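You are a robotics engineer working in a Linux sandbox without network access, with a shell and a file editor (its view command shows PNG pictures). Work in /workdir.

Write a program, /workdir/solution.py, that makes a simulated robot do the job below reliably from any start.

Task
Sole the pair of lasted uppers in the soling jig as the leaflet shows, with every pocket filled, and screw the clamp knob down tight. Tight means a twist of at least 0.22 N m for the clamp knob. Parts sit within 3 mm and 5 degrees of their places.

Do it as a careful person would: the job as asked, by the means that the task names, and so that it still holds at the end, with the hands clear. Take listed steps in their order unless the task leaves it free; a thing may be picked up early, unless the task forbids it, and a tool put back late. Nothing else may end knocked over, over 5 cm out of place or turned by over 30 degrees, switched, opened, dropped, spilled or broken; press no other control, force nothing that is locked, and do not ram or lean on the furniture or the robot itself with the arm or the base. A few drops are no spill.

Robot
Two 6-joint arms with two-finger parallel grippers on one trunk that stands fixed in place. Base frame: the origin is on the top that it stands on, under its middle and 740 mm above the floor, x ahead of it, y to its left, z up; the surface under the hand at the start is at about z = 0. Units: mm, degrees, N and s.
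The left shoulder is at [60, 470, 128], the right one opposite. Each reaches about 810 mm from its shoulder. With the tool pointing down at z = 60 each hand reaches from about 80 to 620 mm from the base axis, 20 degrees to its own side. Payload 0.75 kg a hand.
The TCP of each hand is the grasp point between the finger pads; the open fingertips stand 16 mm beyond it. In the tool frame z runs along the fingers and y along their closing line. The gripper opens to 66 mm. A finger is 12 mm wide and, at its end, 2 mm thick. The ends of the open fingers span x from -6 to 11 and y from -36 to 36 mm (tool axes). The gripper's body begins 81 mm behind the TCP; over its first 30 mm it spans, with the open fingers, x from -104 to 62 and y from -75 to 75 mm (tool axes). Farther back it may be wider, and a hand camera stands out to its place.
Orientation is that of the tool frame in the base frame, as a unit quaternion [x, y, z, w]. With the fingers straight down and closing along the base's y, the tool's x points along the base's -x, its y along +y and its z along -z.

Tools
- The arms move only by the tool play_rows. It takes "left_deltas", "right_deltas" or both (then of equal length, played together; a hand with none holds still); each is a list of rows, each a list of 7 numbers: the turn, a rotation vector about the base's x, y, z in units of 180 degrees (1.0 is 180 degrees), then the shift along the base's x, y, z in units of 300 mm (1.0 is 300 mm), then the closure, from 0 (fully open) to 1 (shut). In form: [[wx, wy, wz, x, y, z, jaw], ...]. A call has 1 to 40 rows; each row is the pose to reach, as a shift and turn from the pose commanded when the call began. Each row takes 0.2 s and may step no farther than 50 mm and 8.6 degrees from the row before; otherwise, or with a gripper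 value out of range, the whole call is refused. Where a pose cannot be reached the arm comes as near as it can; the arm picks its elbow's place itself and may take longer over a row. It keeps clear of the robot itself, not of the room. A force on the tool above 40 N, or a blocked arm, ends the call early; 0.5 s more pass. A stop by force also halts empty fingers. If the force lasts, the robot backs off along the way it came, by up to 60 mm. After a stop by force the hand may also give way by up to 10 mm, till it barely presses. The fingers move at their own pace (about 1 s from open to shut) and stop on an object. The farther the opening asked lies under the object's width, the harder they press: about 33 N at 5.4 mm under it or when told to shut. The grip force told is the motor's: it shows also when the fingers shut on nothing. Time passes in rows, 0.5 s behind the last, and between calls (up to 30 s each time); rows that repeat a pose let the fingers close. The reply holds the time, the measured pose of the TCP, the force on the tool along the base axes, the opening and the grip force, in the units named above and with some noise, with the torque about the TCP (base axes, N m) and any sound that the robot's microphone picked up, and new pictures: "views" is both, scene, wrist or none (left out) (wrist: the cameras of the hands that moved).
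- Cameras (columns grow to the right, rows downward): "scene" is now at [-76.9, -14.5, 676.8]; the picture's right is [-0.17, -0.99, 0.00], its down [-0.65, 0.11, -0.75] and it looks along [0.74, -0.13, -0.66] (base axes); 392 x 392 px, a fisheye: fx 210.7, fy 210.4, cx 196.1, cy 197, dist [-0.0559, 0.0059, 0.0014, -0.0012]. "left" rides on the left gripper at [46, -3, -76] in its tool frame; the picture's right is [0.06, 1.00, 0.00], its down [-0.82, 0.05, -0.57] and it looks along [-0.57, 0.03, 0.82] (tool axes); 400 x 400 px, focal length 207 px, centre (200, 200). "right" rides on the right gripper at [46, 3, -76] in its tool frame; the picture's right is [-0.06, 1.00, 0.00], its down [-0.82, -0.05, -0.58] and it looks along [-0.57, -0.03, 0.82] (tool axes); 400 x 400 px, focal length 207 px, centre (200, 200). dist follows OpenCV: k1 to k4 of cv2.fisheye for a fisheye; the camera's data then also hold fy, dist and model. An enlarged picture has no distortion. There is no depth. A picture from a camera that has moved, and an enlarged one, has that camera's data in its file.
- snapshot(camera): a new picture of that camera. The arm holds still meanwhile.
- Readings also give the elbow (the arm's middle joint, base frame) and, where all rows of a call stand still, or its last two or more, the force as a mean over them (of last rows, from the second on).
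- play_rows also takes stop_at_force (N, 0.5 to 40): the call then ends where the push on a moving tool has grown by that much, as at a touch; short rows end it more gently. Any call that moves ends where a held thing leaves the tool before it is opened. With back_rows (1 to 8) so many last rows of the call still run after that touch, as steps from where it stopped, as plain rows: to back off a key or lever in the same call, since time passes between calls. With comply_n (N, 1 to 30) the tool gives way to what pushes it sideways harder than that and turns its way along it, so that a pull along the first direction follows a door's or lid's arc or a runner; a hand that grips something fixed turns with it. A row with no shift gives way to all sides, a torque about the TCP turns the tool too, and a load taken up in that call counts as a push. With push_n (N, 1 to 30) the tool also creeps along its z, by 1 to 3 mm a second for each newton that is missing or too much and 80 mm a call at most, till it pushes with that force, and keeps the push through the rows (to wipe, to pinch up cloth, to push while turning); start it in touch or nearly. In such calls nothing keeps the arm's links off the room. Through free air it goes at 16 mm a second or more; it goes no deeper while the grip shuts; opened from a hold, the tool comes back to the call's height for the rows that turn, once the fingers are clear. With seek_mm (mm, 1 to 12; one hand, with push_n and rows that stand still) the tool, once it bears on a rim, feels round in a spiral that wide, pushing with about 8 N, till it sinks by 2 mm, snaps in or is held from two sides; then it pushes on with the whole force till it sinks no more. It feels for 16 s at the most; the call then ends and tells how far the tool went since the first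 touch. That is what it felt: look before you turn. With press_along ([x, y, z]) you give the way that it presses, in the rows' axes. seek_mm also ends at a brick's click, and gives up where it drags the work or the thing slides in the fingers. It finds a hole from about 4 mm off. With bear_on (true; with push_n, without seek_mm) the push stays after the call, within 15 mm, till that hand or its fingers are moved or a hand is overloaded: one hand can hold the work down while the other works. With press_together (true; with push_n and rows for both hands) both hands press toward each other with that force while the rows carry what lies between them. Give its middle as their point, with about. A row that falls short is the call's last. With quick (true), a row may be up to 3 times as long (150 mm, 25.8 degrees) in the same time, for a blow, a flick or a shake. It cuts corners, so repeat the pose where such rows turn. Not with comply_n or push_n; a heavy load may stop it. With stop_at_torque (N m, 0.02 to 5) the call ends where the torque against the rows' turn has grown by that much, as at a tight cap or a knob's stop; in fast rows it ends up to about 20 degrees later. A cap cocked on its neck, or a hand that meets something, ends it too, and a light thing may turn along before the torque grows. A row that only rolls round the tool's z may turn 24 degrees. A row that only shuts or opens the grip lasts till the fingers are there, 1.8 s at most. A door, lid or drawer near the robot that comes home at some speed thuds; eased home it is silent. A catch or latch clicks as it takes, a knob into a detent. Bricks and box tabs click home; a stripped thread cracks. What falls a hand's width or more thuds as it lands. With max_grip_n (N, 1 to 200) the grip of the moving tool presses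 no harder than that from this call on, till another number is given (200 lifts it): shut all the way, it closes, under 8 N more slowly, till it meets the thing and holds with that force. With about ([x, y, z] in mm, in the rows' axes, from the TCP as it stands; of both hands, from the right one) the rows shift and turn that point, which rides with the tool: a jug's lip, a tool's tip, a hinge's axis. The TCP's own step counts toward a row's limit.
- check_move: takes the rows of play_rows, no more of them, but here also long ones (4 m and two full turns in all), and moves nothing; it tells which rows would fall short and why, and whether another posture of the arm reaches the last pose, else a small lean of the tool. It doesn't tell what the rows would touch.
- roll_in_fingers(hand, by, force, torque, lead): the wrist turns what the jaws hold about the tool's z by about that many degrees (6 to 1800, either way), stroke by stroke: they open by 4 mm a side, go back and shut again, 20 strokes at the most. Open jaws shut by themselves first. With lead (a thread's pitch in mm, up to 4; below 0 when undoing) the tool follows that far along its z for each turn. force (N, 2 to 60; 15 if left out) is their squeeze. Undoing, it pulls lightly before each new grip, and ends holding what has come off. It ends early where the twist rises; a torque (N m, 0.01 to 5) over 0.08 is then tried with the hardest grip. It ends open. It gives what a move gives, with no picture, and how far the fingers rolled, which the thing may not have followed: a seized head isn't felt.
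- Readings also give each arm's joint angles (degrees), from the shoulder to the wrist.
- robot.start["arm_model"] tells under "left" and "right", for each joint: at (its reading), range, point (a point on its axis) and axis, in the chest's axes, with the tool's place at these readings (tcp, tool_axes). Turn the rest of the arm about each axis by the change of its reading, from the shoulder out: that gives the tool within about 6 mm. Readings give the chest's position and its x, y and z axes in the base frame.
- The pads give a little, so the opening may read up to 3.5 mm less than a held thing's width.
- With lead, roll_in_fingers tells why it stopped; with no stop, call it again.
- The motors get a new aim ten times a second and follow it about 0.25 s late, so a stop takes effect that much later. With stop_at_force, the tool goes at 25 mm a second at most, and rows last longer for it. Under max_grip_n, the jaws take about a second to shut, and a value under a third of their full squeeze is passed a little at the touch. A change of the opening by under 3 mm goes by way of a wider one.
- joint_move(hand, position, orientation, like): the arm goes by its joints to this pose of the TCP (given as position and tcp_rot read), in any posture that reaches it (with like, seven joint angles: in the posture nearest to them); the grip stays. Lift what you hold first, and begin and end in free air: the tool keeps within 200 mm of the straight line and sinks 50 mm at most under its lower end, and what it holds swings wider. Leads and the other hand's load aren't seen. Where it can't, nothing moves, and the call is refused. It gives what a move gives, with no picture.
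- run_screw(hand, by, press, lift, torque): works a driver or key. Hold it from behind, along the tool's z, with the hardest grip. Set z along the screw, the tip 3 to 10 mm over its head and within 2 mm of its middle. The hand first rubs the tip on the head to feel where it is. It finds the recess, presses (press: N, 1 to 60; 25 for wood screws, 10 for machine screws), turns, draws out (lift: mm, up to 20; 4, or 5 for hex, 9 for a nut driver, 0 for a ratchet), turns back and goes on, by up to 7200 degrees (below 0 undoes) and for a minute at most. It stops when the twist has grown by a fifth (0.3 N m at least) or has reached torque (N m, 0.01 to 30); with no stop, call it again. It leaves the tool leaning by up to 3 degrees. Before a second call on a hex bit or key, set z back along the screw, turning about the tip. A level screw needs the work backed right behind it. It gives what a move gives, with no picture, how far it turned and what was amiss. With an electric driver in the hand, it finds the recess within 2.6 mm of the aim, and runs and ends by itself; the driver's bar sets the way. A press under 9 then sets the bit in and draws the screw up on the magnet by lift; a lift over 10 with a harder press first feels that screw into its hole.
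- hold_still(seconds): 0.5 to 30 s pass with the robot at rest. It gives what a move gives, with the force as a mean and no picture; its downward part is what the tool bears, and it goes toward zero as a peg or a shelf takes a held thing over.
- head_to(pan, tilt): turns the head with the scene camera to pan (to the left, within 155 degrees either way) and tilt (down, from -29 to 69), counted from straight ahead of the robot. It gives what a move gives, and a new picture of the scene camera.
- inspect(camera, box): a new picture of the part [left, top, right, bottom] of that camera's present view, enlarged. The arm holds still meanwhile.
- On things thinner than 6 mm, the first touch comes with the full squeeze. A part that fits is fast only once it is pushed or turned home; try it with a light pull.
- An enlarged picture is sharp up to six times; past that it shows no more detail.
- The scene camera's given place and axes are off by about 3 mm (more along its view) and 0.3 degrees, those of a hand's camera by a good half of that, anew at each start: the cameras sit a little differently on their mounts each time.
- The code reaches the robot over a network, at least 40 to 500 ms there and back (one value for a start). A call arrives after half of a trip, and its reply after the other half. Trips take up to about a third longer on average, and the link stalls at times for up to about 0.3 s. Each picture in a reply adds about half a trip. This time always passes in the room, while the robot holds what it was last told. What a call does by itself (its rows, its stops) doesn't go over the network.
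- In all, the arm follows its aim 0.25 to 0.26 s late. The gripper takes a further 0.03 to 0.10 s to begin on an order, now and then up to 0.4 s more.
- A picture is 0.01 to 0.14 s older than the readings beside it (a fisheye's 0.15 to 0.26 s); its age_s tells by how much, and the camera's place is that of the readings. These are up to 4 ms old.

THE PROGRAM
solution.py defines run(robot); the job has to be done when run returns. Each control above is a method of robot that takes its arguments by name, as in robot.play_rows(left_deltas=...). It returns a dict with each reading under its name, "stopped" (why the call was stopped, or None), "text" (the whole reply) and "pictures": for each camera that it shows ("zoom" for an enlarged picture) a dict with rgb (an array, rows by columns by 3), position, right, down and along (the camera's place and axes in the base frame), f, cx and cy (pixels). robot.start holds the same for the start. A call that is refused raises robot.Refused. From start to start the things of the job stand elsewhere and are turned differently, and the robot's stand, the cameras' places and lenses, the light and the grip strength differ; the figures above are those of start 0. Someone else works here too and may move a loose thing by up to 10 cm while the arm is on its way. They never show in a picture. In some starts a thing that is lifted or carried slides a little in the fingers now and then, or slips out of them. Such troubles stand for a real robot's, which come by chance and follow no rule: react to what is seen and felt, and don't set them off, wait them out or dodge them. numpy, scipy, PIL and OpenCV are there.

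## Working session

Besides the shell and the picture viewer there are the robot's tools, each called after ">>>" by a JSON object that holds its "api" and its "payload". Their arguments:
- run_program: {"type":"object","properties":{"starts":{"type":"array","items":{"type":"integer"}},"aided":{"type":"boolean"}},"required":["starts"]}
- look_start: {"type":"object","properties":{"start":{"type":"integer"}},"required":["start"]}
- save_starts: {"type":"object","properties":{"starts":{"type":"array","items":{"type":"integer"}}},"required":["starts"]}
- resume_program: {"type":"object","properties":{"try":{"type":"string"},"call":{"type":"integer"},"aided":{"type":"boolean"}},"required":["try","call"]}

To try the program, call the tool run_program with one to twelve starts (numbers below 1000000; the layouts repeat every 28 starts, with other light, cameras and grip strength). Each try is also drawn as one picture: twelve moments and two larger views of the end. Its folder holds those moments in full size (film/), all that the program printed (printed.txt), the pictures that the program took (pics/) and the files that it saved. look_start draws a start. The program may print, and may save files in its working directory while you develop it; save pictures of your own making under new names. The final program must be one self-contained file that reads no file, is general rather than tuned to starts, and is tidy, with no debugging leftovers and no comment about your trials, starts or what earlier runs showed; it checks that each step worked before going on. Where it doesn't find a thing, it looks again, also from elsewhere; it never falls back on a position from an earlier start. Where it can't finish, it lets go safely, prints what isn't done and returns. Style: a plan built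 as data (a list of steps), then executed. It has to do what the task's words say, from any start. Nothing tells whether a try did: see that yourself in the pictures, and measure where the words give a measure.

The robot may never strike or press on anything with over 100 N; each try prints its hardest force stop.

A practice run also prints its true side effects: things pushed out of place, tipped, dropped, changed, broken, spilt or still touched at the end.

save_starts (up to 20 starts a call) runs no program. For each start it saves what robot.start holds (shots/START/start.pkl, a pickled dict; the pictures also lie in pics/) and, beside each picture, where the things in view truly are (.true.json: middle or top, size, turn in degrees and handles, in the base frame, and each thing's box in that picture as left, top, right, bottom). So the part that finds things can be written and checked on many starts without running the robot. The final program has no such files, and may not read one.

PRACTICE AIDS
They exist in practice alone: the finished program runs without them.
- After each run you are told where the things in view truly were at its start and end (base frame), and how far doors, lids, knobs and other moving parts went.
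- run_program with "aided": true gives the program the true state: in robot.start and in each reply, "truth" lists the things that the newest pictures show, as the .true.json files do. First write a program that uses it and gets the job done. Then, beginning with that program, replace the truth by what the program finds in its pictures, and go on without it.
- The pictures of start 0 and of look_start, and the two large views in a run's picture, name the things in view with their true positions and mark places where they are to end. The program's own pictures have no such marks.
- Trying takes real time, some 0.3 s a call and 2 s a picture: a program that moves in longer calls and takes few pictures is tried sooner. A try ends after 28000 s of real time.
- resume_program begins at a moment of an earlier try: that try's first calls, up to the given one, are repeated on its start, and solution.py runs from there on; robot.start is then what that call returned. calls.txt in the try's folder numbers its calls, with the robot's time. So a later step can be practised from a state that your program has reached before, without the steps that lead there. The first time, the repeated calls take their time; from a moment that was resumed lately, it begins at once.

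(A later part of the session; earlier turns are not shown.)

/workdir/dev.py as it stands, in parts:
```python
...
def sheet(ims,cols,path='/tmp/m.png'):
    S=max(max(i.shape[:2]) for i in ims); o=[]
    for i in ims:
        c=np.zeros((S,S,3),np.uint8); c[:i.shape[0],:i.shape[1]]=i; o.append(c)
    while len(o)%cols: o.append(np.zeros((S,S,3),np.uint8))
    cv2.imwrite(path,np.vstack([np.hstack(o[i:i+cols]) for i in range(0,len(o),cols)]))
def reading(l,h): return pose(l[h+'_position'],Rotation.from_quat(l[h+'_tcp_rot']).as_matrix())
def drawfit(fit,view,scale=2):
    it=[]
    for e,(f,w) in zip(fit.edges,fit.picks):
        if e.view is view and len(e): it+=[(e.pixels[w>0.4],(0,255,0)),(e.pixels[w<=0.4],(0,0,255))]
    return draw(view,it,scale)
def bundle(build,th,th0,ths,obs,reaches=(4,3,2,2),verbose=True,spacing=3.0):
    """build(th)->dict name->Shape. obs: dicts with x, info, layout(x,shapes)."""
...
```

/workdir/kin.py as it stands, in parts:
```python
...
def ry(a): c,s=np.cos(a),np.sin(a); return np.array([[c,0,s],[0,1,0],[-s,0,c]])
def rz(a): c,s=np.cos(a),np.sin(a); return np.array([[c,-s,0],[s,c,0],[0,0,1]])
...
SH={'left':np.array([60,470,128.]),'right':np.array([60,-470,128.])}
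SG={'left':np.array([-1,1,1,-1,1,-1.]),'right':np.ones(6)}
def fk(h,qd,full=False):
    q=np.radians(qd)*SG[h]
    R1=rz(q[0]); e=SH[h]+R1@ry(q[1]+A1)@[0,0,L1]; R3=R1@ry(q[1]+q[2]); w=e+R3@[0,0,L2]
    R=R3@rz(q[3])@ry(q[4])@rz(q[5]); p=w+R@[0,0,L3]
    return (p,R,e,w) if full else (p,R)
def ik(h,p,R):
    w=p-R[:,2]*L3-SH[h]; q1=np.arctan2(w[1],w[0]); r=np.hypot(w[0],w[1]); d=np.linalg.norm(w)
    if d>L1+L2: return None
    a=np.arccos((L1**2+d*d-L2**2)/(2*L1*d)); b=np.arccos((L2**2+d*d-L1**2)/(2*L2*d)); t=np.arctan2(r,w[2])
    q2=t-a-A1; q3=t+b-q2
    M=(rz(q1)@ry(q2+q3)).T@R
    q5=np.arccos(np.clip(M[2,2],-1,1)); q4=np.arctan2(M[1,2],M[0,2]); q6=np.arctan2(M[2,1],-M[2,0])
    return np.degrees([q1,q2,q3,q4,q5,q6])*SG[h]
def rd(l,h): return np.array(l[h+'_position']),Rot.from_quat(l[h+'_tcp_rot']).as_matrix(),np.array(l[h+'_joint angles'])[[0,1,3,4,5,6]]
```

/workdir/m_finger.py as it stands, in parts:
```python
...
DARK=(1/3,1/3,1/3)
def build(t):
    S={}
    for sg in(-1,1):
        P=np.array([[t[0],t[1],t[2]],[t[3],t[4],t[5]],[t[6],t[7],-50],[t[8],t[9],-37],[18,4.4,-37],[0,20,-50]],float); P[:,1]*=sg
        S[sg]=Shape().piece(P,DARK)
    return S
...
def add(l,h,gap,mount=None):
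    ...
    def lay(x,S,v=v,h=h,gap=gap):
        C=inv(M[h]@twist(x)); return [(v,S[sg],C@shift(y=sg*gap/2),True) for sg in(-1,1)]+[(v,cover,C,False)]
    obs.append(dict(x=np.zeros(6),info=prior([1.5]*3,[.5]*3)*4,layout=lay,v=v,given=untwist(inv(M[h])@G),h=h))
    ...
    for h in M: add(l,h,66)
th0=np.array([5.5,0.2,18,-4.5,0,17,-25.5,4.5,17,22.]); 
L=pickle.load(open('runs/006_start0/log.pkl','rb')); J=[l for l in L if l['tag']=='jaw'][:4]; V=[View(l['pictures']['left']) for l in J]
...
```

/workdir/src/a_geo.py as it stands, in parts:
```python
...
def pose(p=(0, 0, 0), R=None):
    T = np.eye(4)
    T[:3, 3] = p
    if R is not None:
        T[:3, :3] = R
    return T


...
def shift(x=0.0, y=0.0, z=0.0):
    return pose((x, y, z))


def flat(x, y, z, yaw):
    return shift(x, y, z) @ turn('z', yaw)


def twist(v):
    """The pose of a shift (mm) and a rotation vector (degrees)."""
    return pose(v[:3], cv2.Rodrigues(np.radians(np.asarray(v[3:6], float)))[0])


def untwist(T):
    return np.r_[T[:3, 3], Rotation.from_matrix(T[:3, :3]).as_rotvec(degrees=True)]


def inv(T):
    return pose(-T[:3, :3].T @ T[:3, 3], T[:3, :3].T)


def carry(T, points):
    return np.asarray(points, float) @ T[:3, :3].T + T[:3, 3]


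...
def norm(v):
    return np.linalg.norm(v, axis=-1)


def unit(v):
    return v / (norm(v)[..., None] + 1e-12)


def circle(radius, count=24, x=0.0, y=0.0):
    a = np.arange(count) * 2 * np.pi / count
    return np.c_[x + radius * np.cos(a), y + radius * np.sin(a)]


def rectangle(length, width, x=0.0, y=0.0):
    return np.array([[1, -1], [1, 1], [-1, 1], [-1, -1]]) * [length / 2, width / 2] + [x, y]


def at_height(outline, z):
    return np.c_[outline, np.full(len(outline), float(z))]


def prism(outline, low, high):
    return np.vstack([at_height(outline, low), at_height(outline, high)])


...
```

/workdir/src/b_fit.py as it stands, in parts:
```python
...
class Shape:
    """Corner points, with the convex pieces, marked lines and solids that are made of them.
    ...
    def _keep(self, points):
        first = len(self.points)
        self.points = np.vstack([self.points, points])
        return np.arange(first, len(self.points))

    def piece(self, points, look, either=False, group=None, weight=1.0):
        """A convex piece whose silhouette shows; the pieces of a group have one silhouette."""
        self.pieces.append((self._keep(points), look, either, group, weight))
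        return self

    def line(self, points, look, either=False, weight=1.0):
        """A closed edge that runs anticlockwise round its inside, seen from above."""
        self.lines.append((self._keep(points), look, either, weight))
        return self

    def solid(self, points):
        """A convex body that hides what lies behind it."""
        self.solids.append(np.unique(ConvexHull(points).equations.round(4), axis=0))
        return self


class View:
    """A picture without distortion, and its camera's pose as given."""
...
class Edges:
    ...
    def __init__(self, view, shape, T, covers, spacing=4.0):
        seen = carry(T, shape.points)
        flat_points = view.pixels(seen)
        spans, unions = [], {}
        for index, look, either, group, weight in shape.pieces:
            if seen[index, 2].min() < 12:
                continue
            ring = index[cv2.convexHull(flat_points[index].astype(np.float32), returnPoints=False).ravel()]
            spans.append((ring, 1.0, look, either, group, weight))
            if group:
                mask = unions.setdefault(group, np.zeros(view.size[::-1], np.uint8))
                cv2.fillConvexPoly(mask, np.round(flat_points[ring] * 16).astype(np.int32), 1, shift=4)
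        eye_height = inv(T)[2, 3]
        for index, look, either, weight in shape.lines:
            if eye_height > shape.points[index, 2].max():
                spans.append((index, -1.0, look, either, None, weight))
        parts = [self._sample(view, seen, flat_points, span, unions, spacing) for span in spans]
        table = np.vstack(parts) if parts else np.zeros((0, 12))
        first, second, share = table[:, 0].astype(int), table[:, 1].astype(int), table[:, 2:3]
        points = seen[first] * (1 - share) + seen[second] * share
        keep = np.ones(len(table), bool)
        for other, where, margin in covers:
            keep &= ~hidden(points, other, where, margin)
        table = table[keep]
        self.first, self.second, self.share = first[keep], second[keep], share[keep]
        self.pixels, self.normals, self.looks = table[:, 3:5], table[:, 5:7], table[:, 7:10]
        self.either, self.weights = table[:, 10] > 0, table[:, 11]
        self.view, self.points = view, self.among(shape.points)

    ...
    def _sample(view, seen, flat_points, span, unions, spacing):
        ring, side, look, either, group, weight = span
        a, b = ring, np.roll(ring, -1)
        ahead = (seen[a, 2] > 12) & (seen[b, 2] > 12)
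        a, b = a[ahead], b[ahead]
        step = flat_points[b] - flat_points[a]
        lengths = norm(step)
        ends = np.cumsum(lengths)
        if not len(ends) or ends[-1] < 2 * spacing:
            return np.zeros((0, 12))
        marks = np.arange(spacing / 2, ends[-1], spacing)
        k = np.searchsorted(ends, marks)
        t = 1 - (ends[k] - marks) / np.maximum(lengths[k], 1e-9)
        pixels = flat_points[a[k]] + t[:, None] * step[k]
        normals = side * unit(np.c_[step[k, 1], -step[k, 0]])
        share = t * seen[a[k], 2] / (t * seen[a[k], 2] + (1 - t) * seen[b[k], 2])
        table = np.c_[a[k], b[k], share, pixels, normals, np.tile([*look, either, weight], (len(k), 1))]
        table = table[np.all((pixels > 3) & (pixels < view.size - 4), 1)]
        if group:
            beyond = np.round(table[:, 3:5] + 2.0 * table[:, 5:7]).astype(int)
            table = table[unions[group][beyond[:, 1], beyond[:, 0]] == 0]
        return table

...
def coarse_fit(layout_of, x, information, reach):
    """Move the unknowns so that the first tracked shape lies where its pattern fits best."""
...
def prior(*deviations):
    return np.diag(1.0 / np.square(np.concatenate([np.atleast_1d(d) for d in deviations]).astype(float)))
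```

View /tmp/m.png

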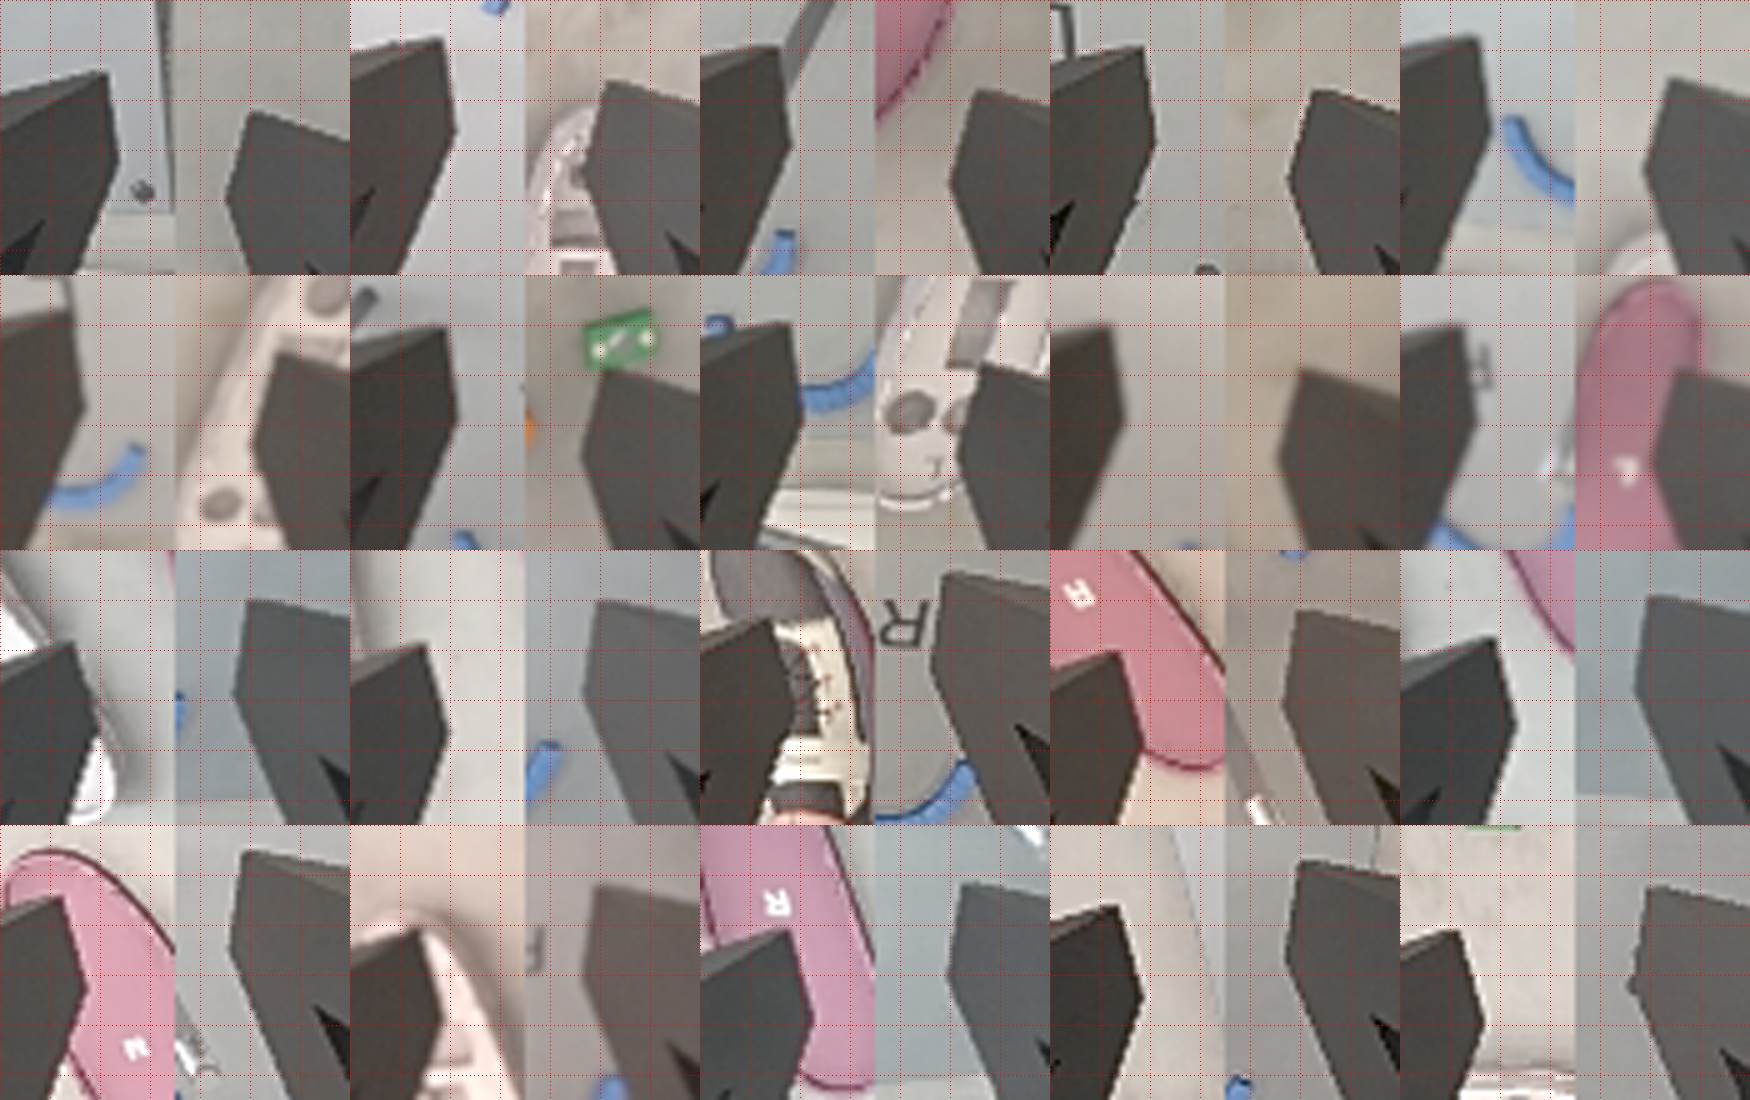

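```bash
cd /workdir; python3 - <<'EOF'
s=open('/workdir/src/b_fit.py').read()
s=s.replace("""    def line(self, points, look, either=False, weight=1.0):
        \"\"\"A closed edge that runs anticlockwise round its inside, seen from above.\"\"\"
        self.lines.append((self._keep(points), look, either, weight))
""","""    def line(self, points, look, either=False, weight=1.0, closed=True):
        \"\"\"An edge that runs anticlockwise round its inside; a closed one shows only from above.\"\"\"
        index = self._keep(points)
        self.lines.append((np.r_[index, index[0]] if closed else index, look, either, weight))
""")
s=s.replace("spans.append((ring, 1.0, look, either, group, weight))","spans.append((np.r_[ring, ring[0]], 1.0, look, either, group, weight))")
s=s.replace("if eye_height > shape.points[index, 2].max():","if index[0] != index[-1] or eye_height > shape.points[index, 2].max():")
s=s.replace("a, b = ring, np.roll(ring, -1)","a, b = ring[:-1], ring[1:]")
open('/workdir/src/b_fit.py','w').write(s)
s=open('/workdir/m_finger.py').read()
s=s.replace("""P=np.array([[t[0],t[1],t[2]],[t[3],t[4],t[5]],[t[6],t[7],-50],[t[8],t[9],-37],[18,4.4,-37],[0,20,-50]],float); P[:,1]*=sg
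        S[sg]=Shape().piece(P,DARK)""","""P=np.array([[t[8],t[9],-12],[t[0],t[1],t[2]],[t[3],t[4],t[5]],[t[6],t[7],-40]],float); P[:,1]*=sg
        S[sg]=Shape().line(P[::sg],DARK,closed=False)""")
s=s.replace("+[(v,cover,C,False)]","").replace("[5.5,0.2,18,-4.5,0,17,-25.5,4.5,17,22.]","[5.5,0.2,18,-4.5,0,17,-22,3.7,12,12.]")
open('/workdir/m_finger.py','w').write(s)
EOF
python3 m_finger.py
```

```text
reach 14 rms 0.837 score 0.961 step 3.09
reach 10 rms 0.314 score 0.986 step 2.89
reach 6 rms 0.191 score 0.987 step 0.51
reach 4 rms 0.152 score 0.99 step 0.22
reach 3 rms 0.146 score 0.987 step 0.01
reach 2 rms 0.146 score 0.987 step 0.0
reach 2 rms 0.146 score 0.987 step 0.01
[8.41, 0.48, 17.67, -1.23, -0.07, 16.27, -21.52, 5.53, 14.04, 14.82] [0.27 0.2  0.58 0.21 0.11 0.34 0.25 0.11 0.25 0.81]
left [-1.26 -1.18 -4.63  0.02 -0.1  -0.12] [ 1.53  0.13 -0.07 -0.06 -0.05 -0.19] 0.99
right [ 0.3  -0.36 -0.28 -0.03 -0.13  0.05] [ 0.55  0.29  0.31 -0.03 -0.06 -0.19] 0.99
left [-0.95  1.3  -1.54 -0.05 -0.08 -0.18] [-1.9   0.36  0.4   0.09  0.05  0.09] 0.99
right [ 0.2  -0.27 -0.58  0.02 -0.12  0.11] [-0.64 -0.33  0.01 -0.09  0.03  0.11] 0.98
left [-1.27 -0.11  2.81  0.12 -0.   -0.08] [-0.09 -1.28 -0.58  0.02 -0.09 -0.05] 0.98
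right [ 0.41  1.82 -0.34 -0.22 -0.07  0.19] [ 0.13 -0.72 -0.38 -0.03 -0.04 -0.04] 0.99
left [-1.41  0.28 -0.98 -0.07 -0.02 -0.07] [ 1.58 -0.62 -0.58 -0.06 -0.06 -0.  ] 0.97
right [ 0.33 -1.26  0.03  0.05 -0.03 -0.  ] [ 0.64  0.04  0.13  0.04 -0.03 -0.14] 1.0
left [-0.97  0.88  1.85  0.   -0.   -0.07] [-0.7  -0.83 -0.75  0.14  0.11 -0.01] 0.99
right [-0.91  0.52 -3.01 -0.13 -0.07  0.11] [-0.01 -0.24 -0.54  0.08  0.01 -0.03] 0.99
left [-0.97  0.67  3.71  0.05 -0.03  0.03] [-1.23 -0.76 -0.22 -0.04  0.03  0.06] 0.99
right [ 0.94  1.32  0.64 -0.17 -0.06  0.09] [-0.24 -0.82 -0.45 -0.07  0.01  0.1 ] 1.0
left [-1.24  0.4  -2.3  -0.    0.03 -0.11] [ 1.71  0.23  0.15 -0.02  0.08  0.13] 0.99
right [ 0.48 -1.14 -0.16  0.1  -0.09  0.1 ] [ 1.06  0.41  0.17  0.05 -0.    0.  ] 1.0
left [-1.96 -0.25  1.87 -0.03 -0.12  0.1 ] [-0.04  1.79  0.69  0.12 -0.1   0.09] 1.0
right [-1.04 -0.95 -0.54  0.12 -0.24  0.29] [-0.38  0.8   0.55  0.07 -0.02  0.08] 1.0
x [-1.42 -1.03 -4.97  0.04 -0.02 -0.15] [0. 0. 0. 0. 0. 0.] 0.99
left [-0.56  0.11  0.19 -0.01  0.03 -0.04] [0.81 0.91 2.29 0.09 0.08 0.1 ] [np.float64(0.11), np.float64(-0.15), np.float64(-0.04), np.float64(-0.05), np.float64(0.14), np.float64(0.37)]
right [ 0.04 -0.08  0.04  0.   -0.11  0.06] [0.64 0.96 1.26 0.11 0.06 0.09] [np.float64(-0.03), np.float64(-0.62), np.float64(0.18), np.float64(0.23), np.float64(-0.04), np.float64(0.17)]
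```

```bash
cd /workdir; python3 - <<'EOF'
s=open('/workdir/src/a_geo.py').read()
s=s.replace("    return pose(-T[:3, :3].T @ T[:3, 3], T[:3, :3].T)","    return np.linalg.inv(T)")
s=s.replace("def carry(","""def magnify(percent):
    \"\"\"What a longer focal length does to points in the camera frame.\"\"\"
    return np.diag([1 + percent / 100, 1 + percent / 100, 1.0, 1.0])


def carry(""")
open('/workdir/src/a_geo.py','w').write(s)
EOF
cat > m_jig.py <<'EOF'
exec(open('dev.py').read())
DARK=(1/3,1/3,1/3); BLUE=(1.0,0.2,-0.3)
TOP=10.
def rj(c,r,dx=0): return np.array([490-r/4-356-dx,170-c/4-34.3])
# arc mid-lines read off the rectified picture
raw=[[(195,760),(207,797),(228,828),(258,848),(292,854),(328,847),(355,826),(375,797),(390,764)],
     [(695,760),(707,797),(728,828),(758,848),(792,854),(828,847),(855,826),(875,797),(890,764)],
     [(434,283),(425,248),(408,215),(388,190),(355,172),(322,168),(290,172),(260,188),(232,218),(214,243),(200,270)],
     [(876,252),(853,222),(828,193),(800,175),(768,168),(735,171),(705,186),(680,212),(660,250),(649,295)]]
MID=[np.array([rj(c,r,1.7 if i<2 else 2.8) for c,r in a]) for i,a in enumerate(raw)]
def arc_outlines(mid,w):
    al=unit(np.diff(mid,axis=0)); n=np.c_[al[:,1],-al[:,0]]; m=unit(np.vstack([n[:1],n[1:]+n[:-1],n[-1:]]))
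    return m
Lp=np.array([rj(*p) for p in[(265,489),(265,576),(330,576),(330,562),(282,562),(282,489)]])
Rp=np.array([rj(*p) for p in[(760,495),(760,570),(775,570),(775,541),(793,541),(810,570),(828,570),(808,537),(819,530),(824,517),(818,502),(800,495)]])
names=['pl','pw','bx','by','br','bh','sx','sy','sr','sh','ah','aw','ach']
g0=[208,248,94,114,5.2,3,-41,0,4,152,5,7.2,1.5]
th0=np.r_[g0,np.concatenate([m.ravel() for m in MID]),Lp.ravel(),Rp.ravel()]
ths=np.r_[[2,2,1,0.001,1,2,2,0.001,1,3,2,1,1],np.full(sum(m.size for m in MID),0.7),np.full(Lp.size+Rp.size,1.)]; ths[2]=0.5
def parse(t):
    g=dict(zip(names,t)); k=len(names); mids=[]
    for m in MID: mids.append(t[k:k+m.size].reshape(-1,2)); k+=m.size
    return g,mids,t[k:k+Lp.size].reshape(-1,2),t[k+Lp.size:].reshape(-1,2)
def build(t):
    g,mids,L,R=parse(t); arcs=Shape(); plate=Shape(); stud=Shape()
    for i,m in enumerate(mids):
        n=arc_outlines(m,0); o=m+n*g['aw']/2; inn=m-n*g['aw']/2
        for k in range(len(m)-1):
            s=slice(k,k+2); arcs.piece(np.vstack([prism(o[s],TOP,TOP+g['ah']),prism(inn[s],TOP,TOP+g['ah']-g['ach']),at_height(inn[s]+n[s]*g['ach'],TOP+g['ah'])]),BLUE,group='a')
    plate.line(at_height(rectangle(g['pl'],g['pw']),TOP),DARK,True,0.5)
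    for x,y in rectangle(2*g['bx'],2*g['by']): plate.piece(prism(circle(g['br'],6,x,y),TOP,TOP+g['bh']),DARK)
    plate.line(at_height(L,TOP),DARK); plate.line(at_height(R,TOP),DARK)
    P=prism(circle(g['sr'],16,g['sx'],g['sy']),TOP,g['sh']); stud.piece(P,DARK,True).solid(P)
    return dict(arcs=arcs,plate=plate,stud=stud)
fin=Shape(3)
FP=np.array([[8.4,.3,17.7],[-1.3,0,16.3],[8.4,2,17.7],[-1.3,2,16.3],[-26,6,-52],[-26,26,-52],[18,4,-37],[18,24,-37]],float)
FK=np.array([[x,y,z] for x,z in((18,-37),(27,-43),(29,-54),(18,-80),(-26,-52),(-22,-80)) for y in(4.5,27)],float)
def fingers(gap):
    s=Shape(2.5)
    for sg in(-1,1):
        for P in(FP,FK): s.solid((P+[0,gap/2,0])*[1,sg,1])
    return s
FING=fingers(66)
M={'left':twist([46.78,-2.82,-75.81,-28.09,-26.41,83.66]),'right':twist([46.6,2.91,-76.05,-26.84,-28.53,90.24])}
def mkobs(v,W,h,fs=0):
    def lay(x,S):
        C=magnify(fs+x[6])@twist(x[:6])@W
        return [(v,S[k],C,True) for k in('arcs','plate','stud')]+([(v,FING,inv(M[h]),False)] if h else [])
    return lay
if __name__=='__main__':
    S=build(th0); obs=[]; t0=time.time()
    for s,J0 in((0,(356,34.3)),(5,(406,-21)),(12,(393,49))):
        L=pickle.load(open(f'runs/007_start{s}/log.pkl','rb'))
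        v=View([l for l in L if l['tag']=='jig'][1]['pictures']['zoom'])
        lo=lambda x:[(v,S[k],inv(v.given)@flat(J0[0]+x[0],J0[1]+x[1],0,x[2]),True) for k in('arcs','plate','stud')]
        best=max((coarse_fit(lo,np.array([0,0,a],float),prior(20,20,.01),20) for a in(-8,-4,0,4,8)),key=lambda r:r[1])
        f=Fit(lo,best[0],prior(20,20,10),(8,4,2)); Jw=flat(J0[0]+f.x[0],J0[1]+f.x[1],0,f.x[2]); print(s,untwist(Jw),f.scores)
        for i,l in enumerate(L):
            if l['tag'][:3]!='cal': continue
            h=l['tag'][4:]; v=View(l['pictures'][h]); W=inv(v.given)@Jw; lay=mkobs(v,W,h); lo=lambda x:lay(x,S)
            P=prior([8]*3,[4]*3,2); c=[]
            for a in(-4,0,4):
                x,sc=coarse_fit(lo,np.array([0,0,0,0,0,a,0.]),prior([.1]*3,4,4,.01,.01),32); f=Fit(lo,x,P,(10,5,3,2)); c.append((f.scores[0]*f.counts[0]+f.scores[1]*f.counts[1],f))
            f=max(c,key=lambda r:r[0])[1]
            obs.append(dict(x=f.x,W=W,s=s,h=h,i=i,Jw=Jw,sc=f.scores,n=f.counts))
        print(time.time()-t0,flush=True)
    pickle.dump(obs,open('jigobs.pkl','wb'))
    for o in obs[::8]: print(o['s'],o['h'],o['x'],np.round(o['sc'],2),o['n'])
EOF
python3 m_jig.py
```

```text
0 [357.05  34.57   0.     0.     0.     0.07] [0.6003441399303947, 0.6322314189170211, 0.9054264817619591]
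36.79985690116882
5 [407.55 -20.84   0.     0.     0.    -0.22] [0.5880392676830735, 0.7040316452177094, 0.8065949351493644]
69.38036298751831
12 [384.4   56.48   0.     0.     0.     0.74] [0.095364327266247, 0.023790681024716404, 0.03279652115763365]
101.01649117469788
0 left [ 4.45  7.25  2.34 -0.89  3.53  3.19 -0.8 ] [0.83 0.93 1.  ] [77, 131, 8]
0 left [-0.77  5.3   3.65 -4.52  2.73  1.19 -1.42] [0.81 0.85 1.  ] [98, 123, 19]
0 left [-1.76  5.28  4.88 -4.96  1.87 -1.35 -0.68] [0.63 0.86 0.95] [122, 146, 35]
0 left [-7.18  5.13  1.45 -1.81 -2.79 -3.73  0.18] [0.75 0.85 1.  ] [110, 143, 13]
0 right [-0.62  4.44 -4.09  0.46 -0.36 -1.48  0.37] [0.7  0.85 0.99] [141, 170, 30]
0 right [ 1.83 -1.14 -3.41 -0.88 -0.56 -1.56 -0.04] [0.77 0.81 0.76] [108, 177, 25]
0 right [ 0.72 -4.85 -5.49 -1.71  0.45 -0.51 -1.15] [0.71 0.78 0.87] [110, 186, 25]
0 right [-7.09  6.75 -0.24  1.69  2.18  0.31  0.29] [0.75 0.81 0.89] [102, 186, 26]
5 left [-7.69 -1.87  3.65 -2.11  1.   -1.82  0.42] [0.81 0.75 0.77] [129, 178, 27]
5 left [-1.21 -7.8  -5.55 -0.61 -0.89 -2.76 -0.35] [0.84 0.71 0.85] [111, 154, 26]
5 left [ 4.44  3.8  -3.16  2.42  1.16 -1.75  0.03] [0.75 0.73 0.97] [117, 152, 32]
5 left [ 2.89  4.88 -0.88  0.5   3.33 -0.55 -1.68] [0.72 0.81 0.65] [110, 169, 46]
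5 right [-5.64 -6.57 -0.5  -0.36  5.58 -2.98  0.56] [0.78 0.79 0.83] [136, 167, 30]
5 right [-5.37 -8.62 -4.25  1.53  4.76 -4.16 -0.74] [0.71 0.82 0.95] [113, 144, 28]
5 right [-12.6   -1.56  -0.83   2.78   3.63  -4.89   0.09] [0.68 0.74 0.82] [130, 149, 35]
5 right [ 0.1   1.48  3.22 -1.57  1.64 -5.89 -0.88] [0.77 0.81 0.93] [121, 166, 36]
12 left [ 38.47 -17.11  18.29   2.19   5.8    0.56  -2.23] [0.63 0.57 0.29] [108, 140, 26]
12 left [-6.63 -6.31  1.76  7.88 -3.94  4.08  0.24] [0.45 0.08 0.32] [115, 165, 13]
12 left [-2.37  6.45 -6.38  4.54  8.15  6.75  1.76] [0.36 0.18 0.2 ] [121, 176, 36]
12 left [-11.38  -5.33   4.43  -3.91  -7.07  -6.09  -0.67] [0.13 0.2  0.02] [87, 119, 35]
12 right [ -7.65 -17.3    0.72   6.35  -4.21   5.46  -0.71] [0.48 0.07 0.21] [110, 164, 24]
12 right [-3.96 -5.94  9.55 -2.04 -5.1   1.31 -2.19] [0.4  0.13 0.07] [103, 142, 30]
12 right [10.51 -0.28 13.99 -5.38 -1.04  4.57 -3.31] [0.38 0.15 0.11] [89, 112, 29]
12 right [-10.27   2.4   -5.94  -0.26   8.38   6.47   0.86] [0.32 0.22 0.12] [110, 168, 24]
```

```bash
cd /workdir; sed -i 's/(12,(393,49))/(12,(375,20))/; s/prior(20,20,.01),20)/prior(50,50,.01),60)/' m_jig.py; python3 m_jig.py | head -6
cat > m_jig2.py <<'EOF'
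import sys
src=open('m_jig.py').read().split("if __name__")[0]; exec(src)
raw=pickle.load(open('jigobs.pkl','rb')); Ls={s:pickle.load(open(f'runs/007_start{s}/log.pkl','rb')) for s in(0,5,12)}
obs=[o for o in raw if o['sc'][0]>0.55 and o['sc'][1]>0.6]; print(len(obs),len(raw))
for o in obs:
    o['v']=View(Ls[o['s']][o['i']]['pictures'][o['h']]); o['layout']=mkobs(o['v'],o['W'],o['h']); o['info']=prior([20]*3,[10]*3,2)
for r in Ls:
    v=View([l for l in Ls[r] if l['tag']=='jig'][1]['pictures']['zoom']); Jw=[o for o in raw if o['s']==r][0]['Jw']; W=inv(v.given)@Jw
    obs.append(dict(x=np.zeros(7),v=v,W=W,layout=mkobs(v,W,None),info=prior([20]*3,[10]*3,2),s=r,h='scene',Jw=Jw))
th,sd=bundle(build,th0,th0,ths,obs,reaches=(4,3,2,2))
g,mids,L,R=parse(th); print({k:round(float(a),2) for k,a in g.items()}); print(sd[:13])
for m in mids+[L,R]: print(m.round(1).tolist())
for s in Ls:
    for h in('left','right','scene'):
        X=np.array([o['x'] for o in obs if o['s']==s and o['h']==h]); print(s,h,len(X),X.mean(0),X.std(0))
pickle.dump((th,[{k:o[k] for k in o if k in('x','W','s','h','i','Jw','score')} for o in obs]),open('jigobs2.pkl','wb'))
sheet([drawfit(O(o),o['v'],2) for o in (obs[10],obs[-3])],2)
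EOF
python3 m_jig2.py
```

```text
0 [357.05  34.57   0.     0.     0.     0.06] [0.6004948023855057, 0.6321934166481324, 0.9054377141005813]
32.79392147064209
5 [407.55 -20.84   0.     0.     0.    -0.22] [0.5881656671101491, 0.704046246971096, 0.8066830480805333]
66.87388682365417
12 [416.44 -20.45   0.     0.     0.    -0.54] [0.567629816357354, 0.47842737706195587, 0.8838204676465129]
98.38626766204834
191 192
reach 4 rms 0.292 score 0.898 step 2.39
reach 3 rms 0.267 score 0.887 step 0.58
reach 2 rms 0.264 score 0.886 step 0.39
reach 2 rms 0.264 score 0.887 step 0.31
{'pl': 208.1, 'pw': 248.19, 'bx': 93.99, 'by': 114.0, 'br': 4.84, 'bh': 1.47, 'sx': -41.42, 'sy': 0.0, 'sr': 3.8, 'sh': 149.72, 'ah': 5.77, 'aw': 8.34, 'ach': 1.65}
[0.08 0.08 0.05 0.   0.03 0.12 0.05 0.   0.01 0.17 0.06 0.02 0.1 ]
[[-59.6, 86.0], [-66.8, 83.5], [-75.2, 78.0], [-80.9, 69.5], [-82.0, 62.2], [-80.8, 54.8], [-76.1, 47.2], [-67.9, 41.4], [-59.8, 38.2]]
[[-59.6, -38.0], [-67.5, -40.8], [-76.0, -46.7], [-81.2, -55.0], [-82.2, -62.6], [-80.7, -70.1], [-76.0, -77.2], [-68.1, -82.8], [-59.9, -85.9]]
[[58.6, 26.8], [68.4, 29.1], [77.0, 33.8], [83.0, 40.3], [86.2, 47.8], [86.7, 55.4], [85.9, 62.2], [82.3, 69.7], [75.5, 77.0], [69.1, 81.3], [61.2, 85.4]]
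[[66.2, -82.7], [74.6, -77.5], [81.7, -70.4], [85.3, -63.8], [86.8, -55.5], [86.1, -47.8], [83.2, -40.4], [77.6, -34.2], [68.9, -29.1], [55.8, -26.1]]
[[10.9, 69.5], [-10.7, 69.4], [-11.1, 53.2], [-7.3, 53.4], [-7.3, 65.1], [10.9, 65.1]]
[[9.2, -54.2], [-9.0, -54.1], [-9.3, -57.9], [-2.1, -57.9], [-2.7, -62.8], [-9.0, -66.8], [-10.5, -72.5], [-2.0, -66.5], [1.0, -69.5], [4.6, -70.3], [7.8, -68.7], [9.6, -64.5]]
0 left 32 [-0.36  4.29  1.75 -1.82  0.55 -0.12 -0.3 ] [2.89 2.61 4.51 3.07 2.88 2.14 0.39]
0 right 32 [ 0.08  2.17 -2.7   0.04  0.29 -0.64 -0.03] [3.17 3.51 1.64 1.11 1.09 0.77 0.36]
0 scene 1 [  0.97   1.37 -16.18   0.16  -0.06   0.06  -1.75] [0. 0. 0. 0. 0. 0. 0.]
5 left 31 [-0.04  0.93 -2.75  0.31  1.25 -1.42 -0.15] [3.9  5.04 3.55 1.58 1.44 0.92 0.66]
5 right 32 [-4.9  -3.56 -0.01  0.05  3.5  -4.7  -0.13] [4.58 3.8  3.5  1.93 1.54 0.95 0.67]
5 scene 1 [ -2.76   2.27 -11.15   0.21   0.21  -0.09  -1.7 ] [0. 0. 0. 0. 0. 0. 0.]
12 left 32 [-3.94  3.4  -3.81  0.26  1.91 -2.64 -0.36] [7.   6.   5.59 0.29 0.28 0.17 0.65]
12 right 32 [-1.12 -0.36 -0.49 -0.11  1.31 -2.27 -0.02] [4.23 4.27 2.5  0.91 0.74 0.44 0.59]
12 scene 1 [ 0.99 -2.05  1.2  -0.15 -0.07 -0.07  1.08] [0. 0. 0. 0. 0. 0. 0.]Exception ignored on flushing sys.stdout:
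BrokenPipeError: [Errno 32] Broken pipe
```

```bash
cd /workdir; cat > m_jig3.py <<'EOF'
exec(open('m_jig.py').read().split("if __name__")[0])
import kin
th,obs=pickle.load(open('jigobs2.pkl','rb')); Ls={s:pickle.load(open(f'runs/007_start{s}/log.pkl','rb')) for s in(0,5,12)}
obs=[o for o in obs if o['h']!='scene']
for o in obs:
    o['v']=View(Ls[o['s']][o['i']]['pictures'][o['h']]); o['layout']=mkobs(o['v'],o['W'],o['h']); o['info']=prior([20]*3,[10]*3,.001)
    o['x'][2]-=o['x'][6]/100*o['W'][2,3]; o['x'][6]=0
th,sd=bundle(build,th,th,ths,obs,reaches=(3,2,2))
g,mids,L,R=parse(th); print({k:round(float(a),2) for k,a in g.items()})
S=build(th); out=[]
for o in obs:
    f=Fit(lambda x:o['layout'](x,S),o['x'],o['info'],(2,))
    L=Ls[o['s']]; h=o['h']
    G=twist(np.mean([untwist(inv(reading(l,h))@View(l['pictures'][h]).given) for l in L if l['tag']=='cal_'+h and h+'_position' in l],0))
    T=o['v'].given@inv(G); q=kin.ik(h,T[:3,3],T[:3,:3])
    prev=[l for l in L[:o['i']] if h+'_position' in l]; qp=kin.rd(prev[-1 if h+'_position' in L[o['i']] else -2],h)[2]
    out.append(dict(s=o['s'],h=h,q=q,qp=qp,G=G,CJ=twist(f.x[:6])@o['W'],H=f.evidence[:6,:6],Jw=o['Jw'],rep=h+'_position' in L[o['i']],cmd=L[o['i']]['cmd'][h]))
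pickle.dump((th,out),open('armobs.pkl','wb'))
for o in out[:32]:
    T=pose(*kin.fk(o['h'],o['q'])); Tt=o['Jw']@inv(o['CJ'])@inv(o['G'])
    print(int(o['rep']),o['q'].round(0),Tt[:3,3]-T[:3,3],untwist(Tt@inv(T))[3:])
EOF
python3 m_jig3.py
```

```text
reach 3 rms 0.267 score 0.886 step 0.42
reach 2 rms 0.264 score 0.887 step 0.36
reach 2 rms 0.262 score 0.886 step 0.38
{'pl': 207.72, 'pw': 248.12, 'bx': 93.99, 'by': 114.0, 'br': 4.83, 'bh': 1.5, 'sx': -41.39, 'sy': 0.0, 'sr': 3.79, 'sh': 149.7, 'ah': 5.86, 'aw': 8.32, 'ach': 1.7}
0 [  53.   21.   43.  -10.  107. -128.] [5.05 9.22 2.  ] [ 4.87 -0.79  1.76]
1 [  53.   21.   43.  -10.  107. -128.] [5.56 9.49 1.88] [ 4.83 -0.67  1.76]
1 [  53.   23.   43.  -11.  106. -128.] [ 5.99 10.28  1.38] [ 4.73 -0.7   1.64]
0 [  51.    9.   70.    7.   84. -125.] [ 7.76 12.56 -5.19] [ 5.18 -0.76  0.03]
0 [  64.   15.   64.  -13.   82. -124.] [ 7.36 10.63 -0.43] [ 4.67 -2.04  1.01]
0 [  42.   12.   62.   16.   83. -113.] [ 5.16 11.98 -9.14] [ 5.21  0.11 -0.  ]
0 [ 58.  12.  61. -14.  98. -91.] [ 6.44 13.87  1.87] [ 4.51 -1.19  1.34]
0 [ 57.  -5.  82.  -8.  90. -83.] [ 7.72 15.07 -1.06] [ 4.73 -1.13  0.81]
1 [ 57.  -7.  83.  -8.  90. -83.] [ 8.04 14.54 -0.47] [ 4.84 -1.07  0.86]
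1 [ 57.  -5.  82.  -9.  90. -83.] [ 7.71 14.06 -0.25] [ 4.86 -1.17  0.87]
0 [ 70.  30.  44. -17. 108. -80.] [ 8.21 11.37  4.86] [ 4.43 -1.64  1.57]
0 [ 17.  21.  66.  31. 106. -77.] [-1.14 10.48 -6.  ] [ 5.17  2.02 -1.79]
0 [ 64.   6.  74.  -7. 100. -71.] [10.47 14.97  1.78] [ 4.64 -1.36  0.56]
0 [ 75.  13.  71. -25. 100. -66.] [ 8.97 11.37  7.03] [ 4.16 -2.4   1.2 ]
0 [ 49.   2.  90.   6.  60. -51.] [ 1.35 13.49 -9.27] [ 4.98 -0.2  -0.9 ]
1 [ 49.  -0.  91.   6.  60. -51.] [ 1.46 13.32 -9.15] [ 5.03 -0.27 -0.85]
1 [ 48.   2.  90.   6.  60. -51.] [ 1.09 13.36 -9.22] [ 5.03 -0.22 -0.87]
0 [ 47.  20.  63.  20.  97. -31.] [ 1.92 14.28 -4.72] [ 5.34 -0.44 -0.87]
0 [ 43.  21.  59.   1.  99. -20.] [-1.23 11.14  0.25] [ 5.22 -0.18  0.35]
0 [ 71.  33.  41. -21. 110.  10.] [0.99 9.78 2.93] [ 4.03 -1.85  1.63]
0 [ 57.  21.  48.   7. 107.  12.] [ 2.64 10.46 -2.08] [ 5.03 -0.88  0.64]
0 [ 27.  23.  48.  30. 106.  12.] [-2.24  7.9  -6.3 ] [ 5.07  1.02 -0.4 ]
1 [ 27.  23.  48.  30. 106.  13.] [-2.08  8.23 -5.97] [ 5.05  1.04 -0.4 ]
1 [ 27.  26.  46.  30. 106.  12.] [-2.51  7.65 -6.81] [ 5.08  1.09 -0.49]
0 [ 47. -15. 104.  10.  72.  18.] [-0.28 12.17 -8.24] [ 4.82 -0.36 -0.94]
0 [ 79. -11. 103. -25.  81.  36.] [ 7.27 10.82  0.16] [ 3.53 -3.06  0.4 ]
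0 [ 72.  -3.  87. -24.  89.  67.] [4.65 7.94 1.  ] [ 3.8  -2.47  0.88]
0 [34. -6. 98. 22. 71. 97.] [-1.3   5.58 -6.06] [ 5.1   0.29 -1.4 ]
0 [ 68.  -7. 100. -22.  61. 129.] [ 7.46  4.91 -0.2 ] [ 4.22 -1.94  0.29]
1 [ 68.  -9. 100. -22.  61. 130.] [ 6.96  5.1  -0.61] [ 4.14 -2.11  0.32]
1 [ 68.  -7.  99. -23.  61. 130.] [ 6.63  4.91 -0.92] [ 4.2  -2.18  0.31]
0 [ 62.  25.  47.  -4.  90. 149.] [ 6.29  7.02 -2.41] [ 4.31 -1.41  1.  ]
```

```bash
cd /workdir; cat > m_arm.py <<'EOF'
exec(open('dev.py').read())
import kin
from scipy.optimize import least_squares
th,out=pickle.load(open('armobs.pkl','rb'))
def chain(h,q):
    q=np.radians(q)*kin.SG[h]; R1=kin.rz(q[0]); s=kin.SH[h]; e=s+R1@kin.ry(q[1]+kin.A1)@[0,0,kin.L1]; R3=R1@kin.ry(q[1]+q[2]); w=e+R3@[0,0,300]
    R4=R3@kin.rz(q[3]); R=R4@kin.ry(q[4])@kin.rz(q[5])
    ax=np.array([[0,0,1],R1[:,1],R1[:,1],R3[:,2],R4[:,1],R[:,2]])*kin.SG[h][:,None]; return np.array([s,s,e,w,w,w]),ax,R
def grav(h,q):
    P,ax,R=chain(h,q); ms=[(0.8,P[0]*0.35+P[2]*0.65,2),(0.7,(P[2]+P[3])/2,3),(0.9,P[3]+R[:,2]*80,6)]
    return np.array([sum(m*9.81e-3*np.cross(c-P[j],[0,0,-1])@ax[j] for m,c,k in ms if j<k) for j in range(6)])
blocks={'off':(6,4),'base':(6,5),'mount':(6,[2,2,3,.3,.3,.3]),'grav':(6,1),'back':(6,.5),'gain':(6,2),'wrist':(3,10),'len':(2,3),'sin':(12,1)}
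def run(s,h,use,show=False):
    O_=[o for o in out if o['s']==s and o['h']==h]; sl={}; sd=[]
    for k in use: n,d=blocks[k]; sl[k]=slice(len(sd),len(sd)+n); sd+=list(np.ones(n)*d)
    sd=np.array(sd)
    for o in O_: o['g']=grav(h,o['q']); o['U']=np.linalg.cholesky(o['H']+1e-6*np.eye(6)).T
    def err(x,o):
        p={k:(x[sl[k]] if k in sl else np.zeros(blocks[k][0])) for k in blocks}
        q=o['q']+p['off']+p['grav']*o['g']+p['back']*np.tanh((o['q']-o['qp'])/0.5)+p['gain']*o['q']/100+p['sin'][:6]*np.sin(np.radians(o['q']))+p['sin'][6:]*np.cos(np.radians(o['q']))
        a,R,e,w=kin.fk(h,q,True); a=a+p['len'][0]*unit(e-kin.SH[h])+p['len'][1]*unit(w-e)+kin.rz(np.radians(q[0]*kin.SG[h][0]))@p['wrist']
        B=p['base']*[1,1,1,.1,.1,.1]; T=shift(*kin.SH[h])@twist(B)@shift(*-kin.SH[h])@pose(a,R)
        return untwist(inv(T@o['G']@twist(p['mount']))@o['Jw']@inv(o['CJ']))
    r=least_squares(lambda x:np.r_[np.concatenate([o['U']@err(x,o) for o in O_]),x/sd],np.zeros(len(sd)),loss='soft_l1')
    E=np.array([err(r.x,o) for o in O_]); chi=np.array([norm(o['U']@e) for o,e in zip(O_,E)])
    print(s,h,'+'.join(use),'chi',np.median(chi).round(1),'rms',np.sqrt((E**2).mean(0)))
    if show:
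        for k in use: print('    ',k,r.x[sl[k]])
if __name__=='__main__':
  for s,h in((0,'left'),(5,'right')):
    for use in(['off','mount'],['off','base','mount'],['off','base','mount','grav'],['off','base','mount','grav','back'],['off','base','mount','grav','gain'],['off','base','mount','grav','wrist','len'],['off','base','mount','grav','sin']): run(s,h,use,len(use)>3)
EOF
python3 m_arm.py
```

```text
0 left off+mount chi 6.7 rms [3.22 2.43 1.61 0.32 0.42 0.27]
0 left off+base+mount chi 2.2 rms [1.07 1.11 0.52 0.15 0.14 0.12]
0 left off+base+mount+grav chi 2.2 rms [1.05 1.12 0.53 0.15 0.14 0.11]
     off [ 1.13 -0.23  0.49 -3.54  2.76  0.78]
     base [ 9.02  0.73 -0.21  8.74  2.2  -0.17]
     mount [-1.57 -0.62 -6.24 -0.02 -0.12 -0.06]
     grav [ 0.   -0.02 -0.03 -0.28 -0.24  0.  ]
0 left off+base+mount+grav+back chi 2.3 rms [1.06 1.13 0.51 0.15 0.14 0.11]
     off [ 1.13 -0.22  0.51 -3.53  2.76  0.76]
     base [ 9.03  0.75 -0.19  8.61  2.09 -0.17]
     mount [-1.65 -0.6  -6.25 -0.02 -0.11 -0.05]
     grav [ 0.   -0.02 -0.03 -0.27 -0.25  0.  ]
     back [-0.01 -0.01 -0.   -0.    0.    0.02]
0 left off+base+mount+grav+gain chi 2.2 rms [0.99 1.04 0.56 0.15 0.13 0.1 ]
     off [ 0.95  0.03  0.04 -3.53  2.61  0.76]
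     base [ 9.5  -0.16  0.07  6.62  0.33 -0.14]
     mount [-1.4  -1.38 -5.05 -0.01 -0.15 -0.07]
     grav [ 0.   -0.09  0.13 -1.14  0.03 -0.  ]
     gain [ 0.33  1.03  0.09 -1.28  0.2  -0.03]
0 left off+base+mount+grav+wrist+len chi 2.1 rms [1.1  1.08 0.48 0.16 0.15 0.1 ]
     off [ 1.15  0.25  0.39 -3.65  2.75  0.77]
     base [ 9.79  1.01 -0.02  6.34  1.82 -0.17]
     mount [-1.48 -0.94 -5.77 -0.02 -0.13 -0.06]
     grav [-0.   -0.04 -0.06 -0.07 -0.07 -0.  ]
     wrist [-2.88 -1.29 -0.07]
     len [0.36 1.44]
0 left off+base+mount+grav+sin chi 1.8 rms [1.04 0.95 0.62 0.14 0.15 0.1 ]
     off [ 0.75 -0.53  0.5  -3.64  2.83  0.74]
     base [ 9.97 -1.02 -1.63  7.36  0.6  -0.11]
     mount [-1.15 -0.85 -5.83 -0.   -0.19 -0.1 ]
     grav [ 0.    0.04  0.13 -0.97 -0.27  0.  ]
     sin [ 0.47 -0.14 -0.26 -0.54  0.04 -0.05  0.01 -0.35 -0.07  0.11 -0.05  0.03]
5 right off+mount chi 12.4 rms [2.82 2.12 1.22 0.36 0.44 0.2 ]
5 right off+base+mount chi 2.1 rms [1.09 1.04 0.56 0.17 0.17 0.06]
5 right off+base+mount+grav chi 2.1 rms [1.08 1.04 0.58 0.18 0.17 0.06]
     off [-0.77 -0.48  0.27  1.59 -2.25  4.98]
     base [-11.46   0.16   0.47  -3.57   3.86  -0.12]
     mount [ 1.01  1.55  0.68 -0.11 -0.01 -0.01]
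     grav [-0.    0.01 -0.09 -0.03  0.04  0.  ]
5 right off+base+mount+grav+back chi 2.1 rms [1.09 1.07 0.58 0.18 0.17 0.05]
     off [-0.78 -0.38 -0.02  1.58 -2.24  4.97]
     base [-11.7   -0.     0.65  -3.4    3.84  -0.12]
     mount [ 0.97  1.48  0.73 -0.12 -0.01 -0.01]
     grav [-0.    0.   -0.02 -0.04 -0.01 -0.  ]
     back [-0.    0.01 -0.01 -0.   -0.01 -0.  ]
5 right off+base+mount+grav+gain chi 2.0 rms [1.05 1.04 0.53 0.18 0.16 0.06]
     off [-0.86 -1.01  0.41  1.6  -2.05  4.97]
     base [-10.83   1.1   -0.9   -4.     4.25  -0.13]
     mount [ 1.02  1.91  0.16 -0.12 -0.02 -0.01]
     grav [-0.    0.06 -0.06 -0.29 -0.23 -0.  ]
     gain [ 0.16 -0.66 -0.17 -0.19 -0.12  0.02]
5 right off+base+mount+grav+wrist+len chi 2.0 rms [1.09 0.99 0.57 0.17 0.17 0.06]
     off [-0.77 -0.39  0.08  1.58 -2.23  4.97]
     base [-11.22   0.34   0.16  -3.83   4.11  -0.12]
     mount [ 0.96  1.7   0.47 -0.11 -0.01 -0.  ]
     grav [ 0.   -0.   -0.05 -0.05 -0.02  0.  ]
     wrist [0.24 0.1  0.53]
     len [-0.38 -0.54]
5 right off+base+mount+grav+sin chi 2.0 rms [1.04 1.04 0.53 0.18 0.16 0.05]
     off [-1.02 -1.21  0.07  1.79 -1.91  4.96]
     base [-10.93   1.16  -0.81  -4.18   4.44  -0.16]
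     mount [ 1.03  1.79  0.35 -0.12 -0.02 -0.01]
     grav [ 0.    0.03 -0.01 -0.01 -0.23 -0.  ]
     sin [ 0.26 -0.09 -0.03  0.07 -0.21  0.03  0.06  0.34  0.1  -0.2   0.06 -0.01]
```

```bash
cd /workdir; cat > m_fric.py <<'EOF'
exec(open('m_arm.py').read().split('blocks=')[0])
for s in(0,5,12):
    L=pickle.load(open(f'runs/007_start{s}/log.pkl','rb'))
    for h in('left','right'):
        rows=[];qp=None
        for l in L:
            if h+'_position' not in l: continue
            p,R,q=kin.rd(l,h); qc=kin.ik(h,*l['cmd'][h])
            if qp is not None and qc is not None and np.abs(q-qp).max()>1 and np.abs(q-qc).max()<6: rows.append((q-qc,q-qp,grav(h,q),l['tag']=='jm'))
            qp=q
        E,D,G,JM=map(np.array,zip(*rows)); txt=''
        for j in range(6):
            for jm in(0,1):
              m=(np.abs(D[:,j])>1.0)&(JM==jm); sg=np.sign(D[m,j]); g=G[m,j]
              A=np.c_[np.ones(m.sum()),-sg] if j in(0,5) else np.c_[g,-sg,-sg*np.abs(g)]
              c=np.linalg.lstsq(A,E[m,j],rcond=None)[0]
              if jm==0: txt+=f' j{j+1}{c}±{np.std(A@c-E[m,j]):.2f}'
              else: txt+=f'/{np.std(A@c-E[m,j]):.2f}'
        print(s,h,txt)
print(G.min(0),G.max(0))
EOF
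python3 m_fric.py
```

```text
0 left  j1[-0.02  0.16]±0.12/0.11 j2[0.19 0.74 0.04]±0.22/0.14 j3[ 0.13 -1.    0.39]±0.38/0.24 j4[ 0.66  0.31 -0.83]±0.19/0.14 j5[ 0.18  0.36 -0.27]±0.24/0.21 j6[-0.07  0.2 ]±0.25/0.17
0 right  j1[0.02 0.15]±0.10/0.07 j2[ 0.19  1.12 -0.01]±0.21/0.11 j3[ 0.07  5.14 -1.31]±0.36/0.17 j4[ 0.57  0.25 -0.04]±0.13/0.18 j5[ 0.59  0.35 -0.85]±0.23/0.12 j6[-0.04  0.24]±0.18/0.13
5 left  j1[0.06 0.14]±0.18/0.10 j2[0.16 0.28 0.12]±0.29/0.16 j3[ 0.16  1.45 -0.28]±0.46/0.29 j4[0.13 0.16 0.21]±0.12/0.13 j5[ 0.61  0.48 -0.31]±0.28/0.22 j6[-0.04  0.19]±0.24/0.17
5 right  j1[0.01 0.14]±0.14/0.09 j2[0.17 1.01 0.02]±0.33/0.12 j3[ 0.18  2.82 -0.64]±0.59/0.18 j4[0.47 0.21 0.08]±0.12/0.16 j5[-0.48  0.18  0.58]±0.31/0.14 j6[-0.1   0.26]±0.24/0.19
12 left  j1[-0.03  0.1 ]±0.09/0.12 j2[0.18 0.76 0.04]±0.19/0.17 j3[ 0.11 -3.37  1.01]±0.31/0.25 j4[ 1.    0.29 -0.44]±0.11/0.19 j5[0.58 0.34 0.13]±0.19/0.20 j6[-0.1   0.12]±0.15/0.14
12 right  j1[0.01 0.15]±0.08/0.08 j2[0.18 0.56 0.08]±0.19/0.15 j3[ 0.12 -2.49  0.76]±0.33/0.23 j4[ 0.92  0.33 -0.68]±0.16/0.16 j5[ 0.19  0.5  -0.81]±0.24/0.21 j6[-0.01  0.19]±0.18/0.13
[ 0.    0.61  3.45 -0.36 -0.01 -0.  ] [0.   8.45 4.02 0.3  0.36 0.  ]
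```

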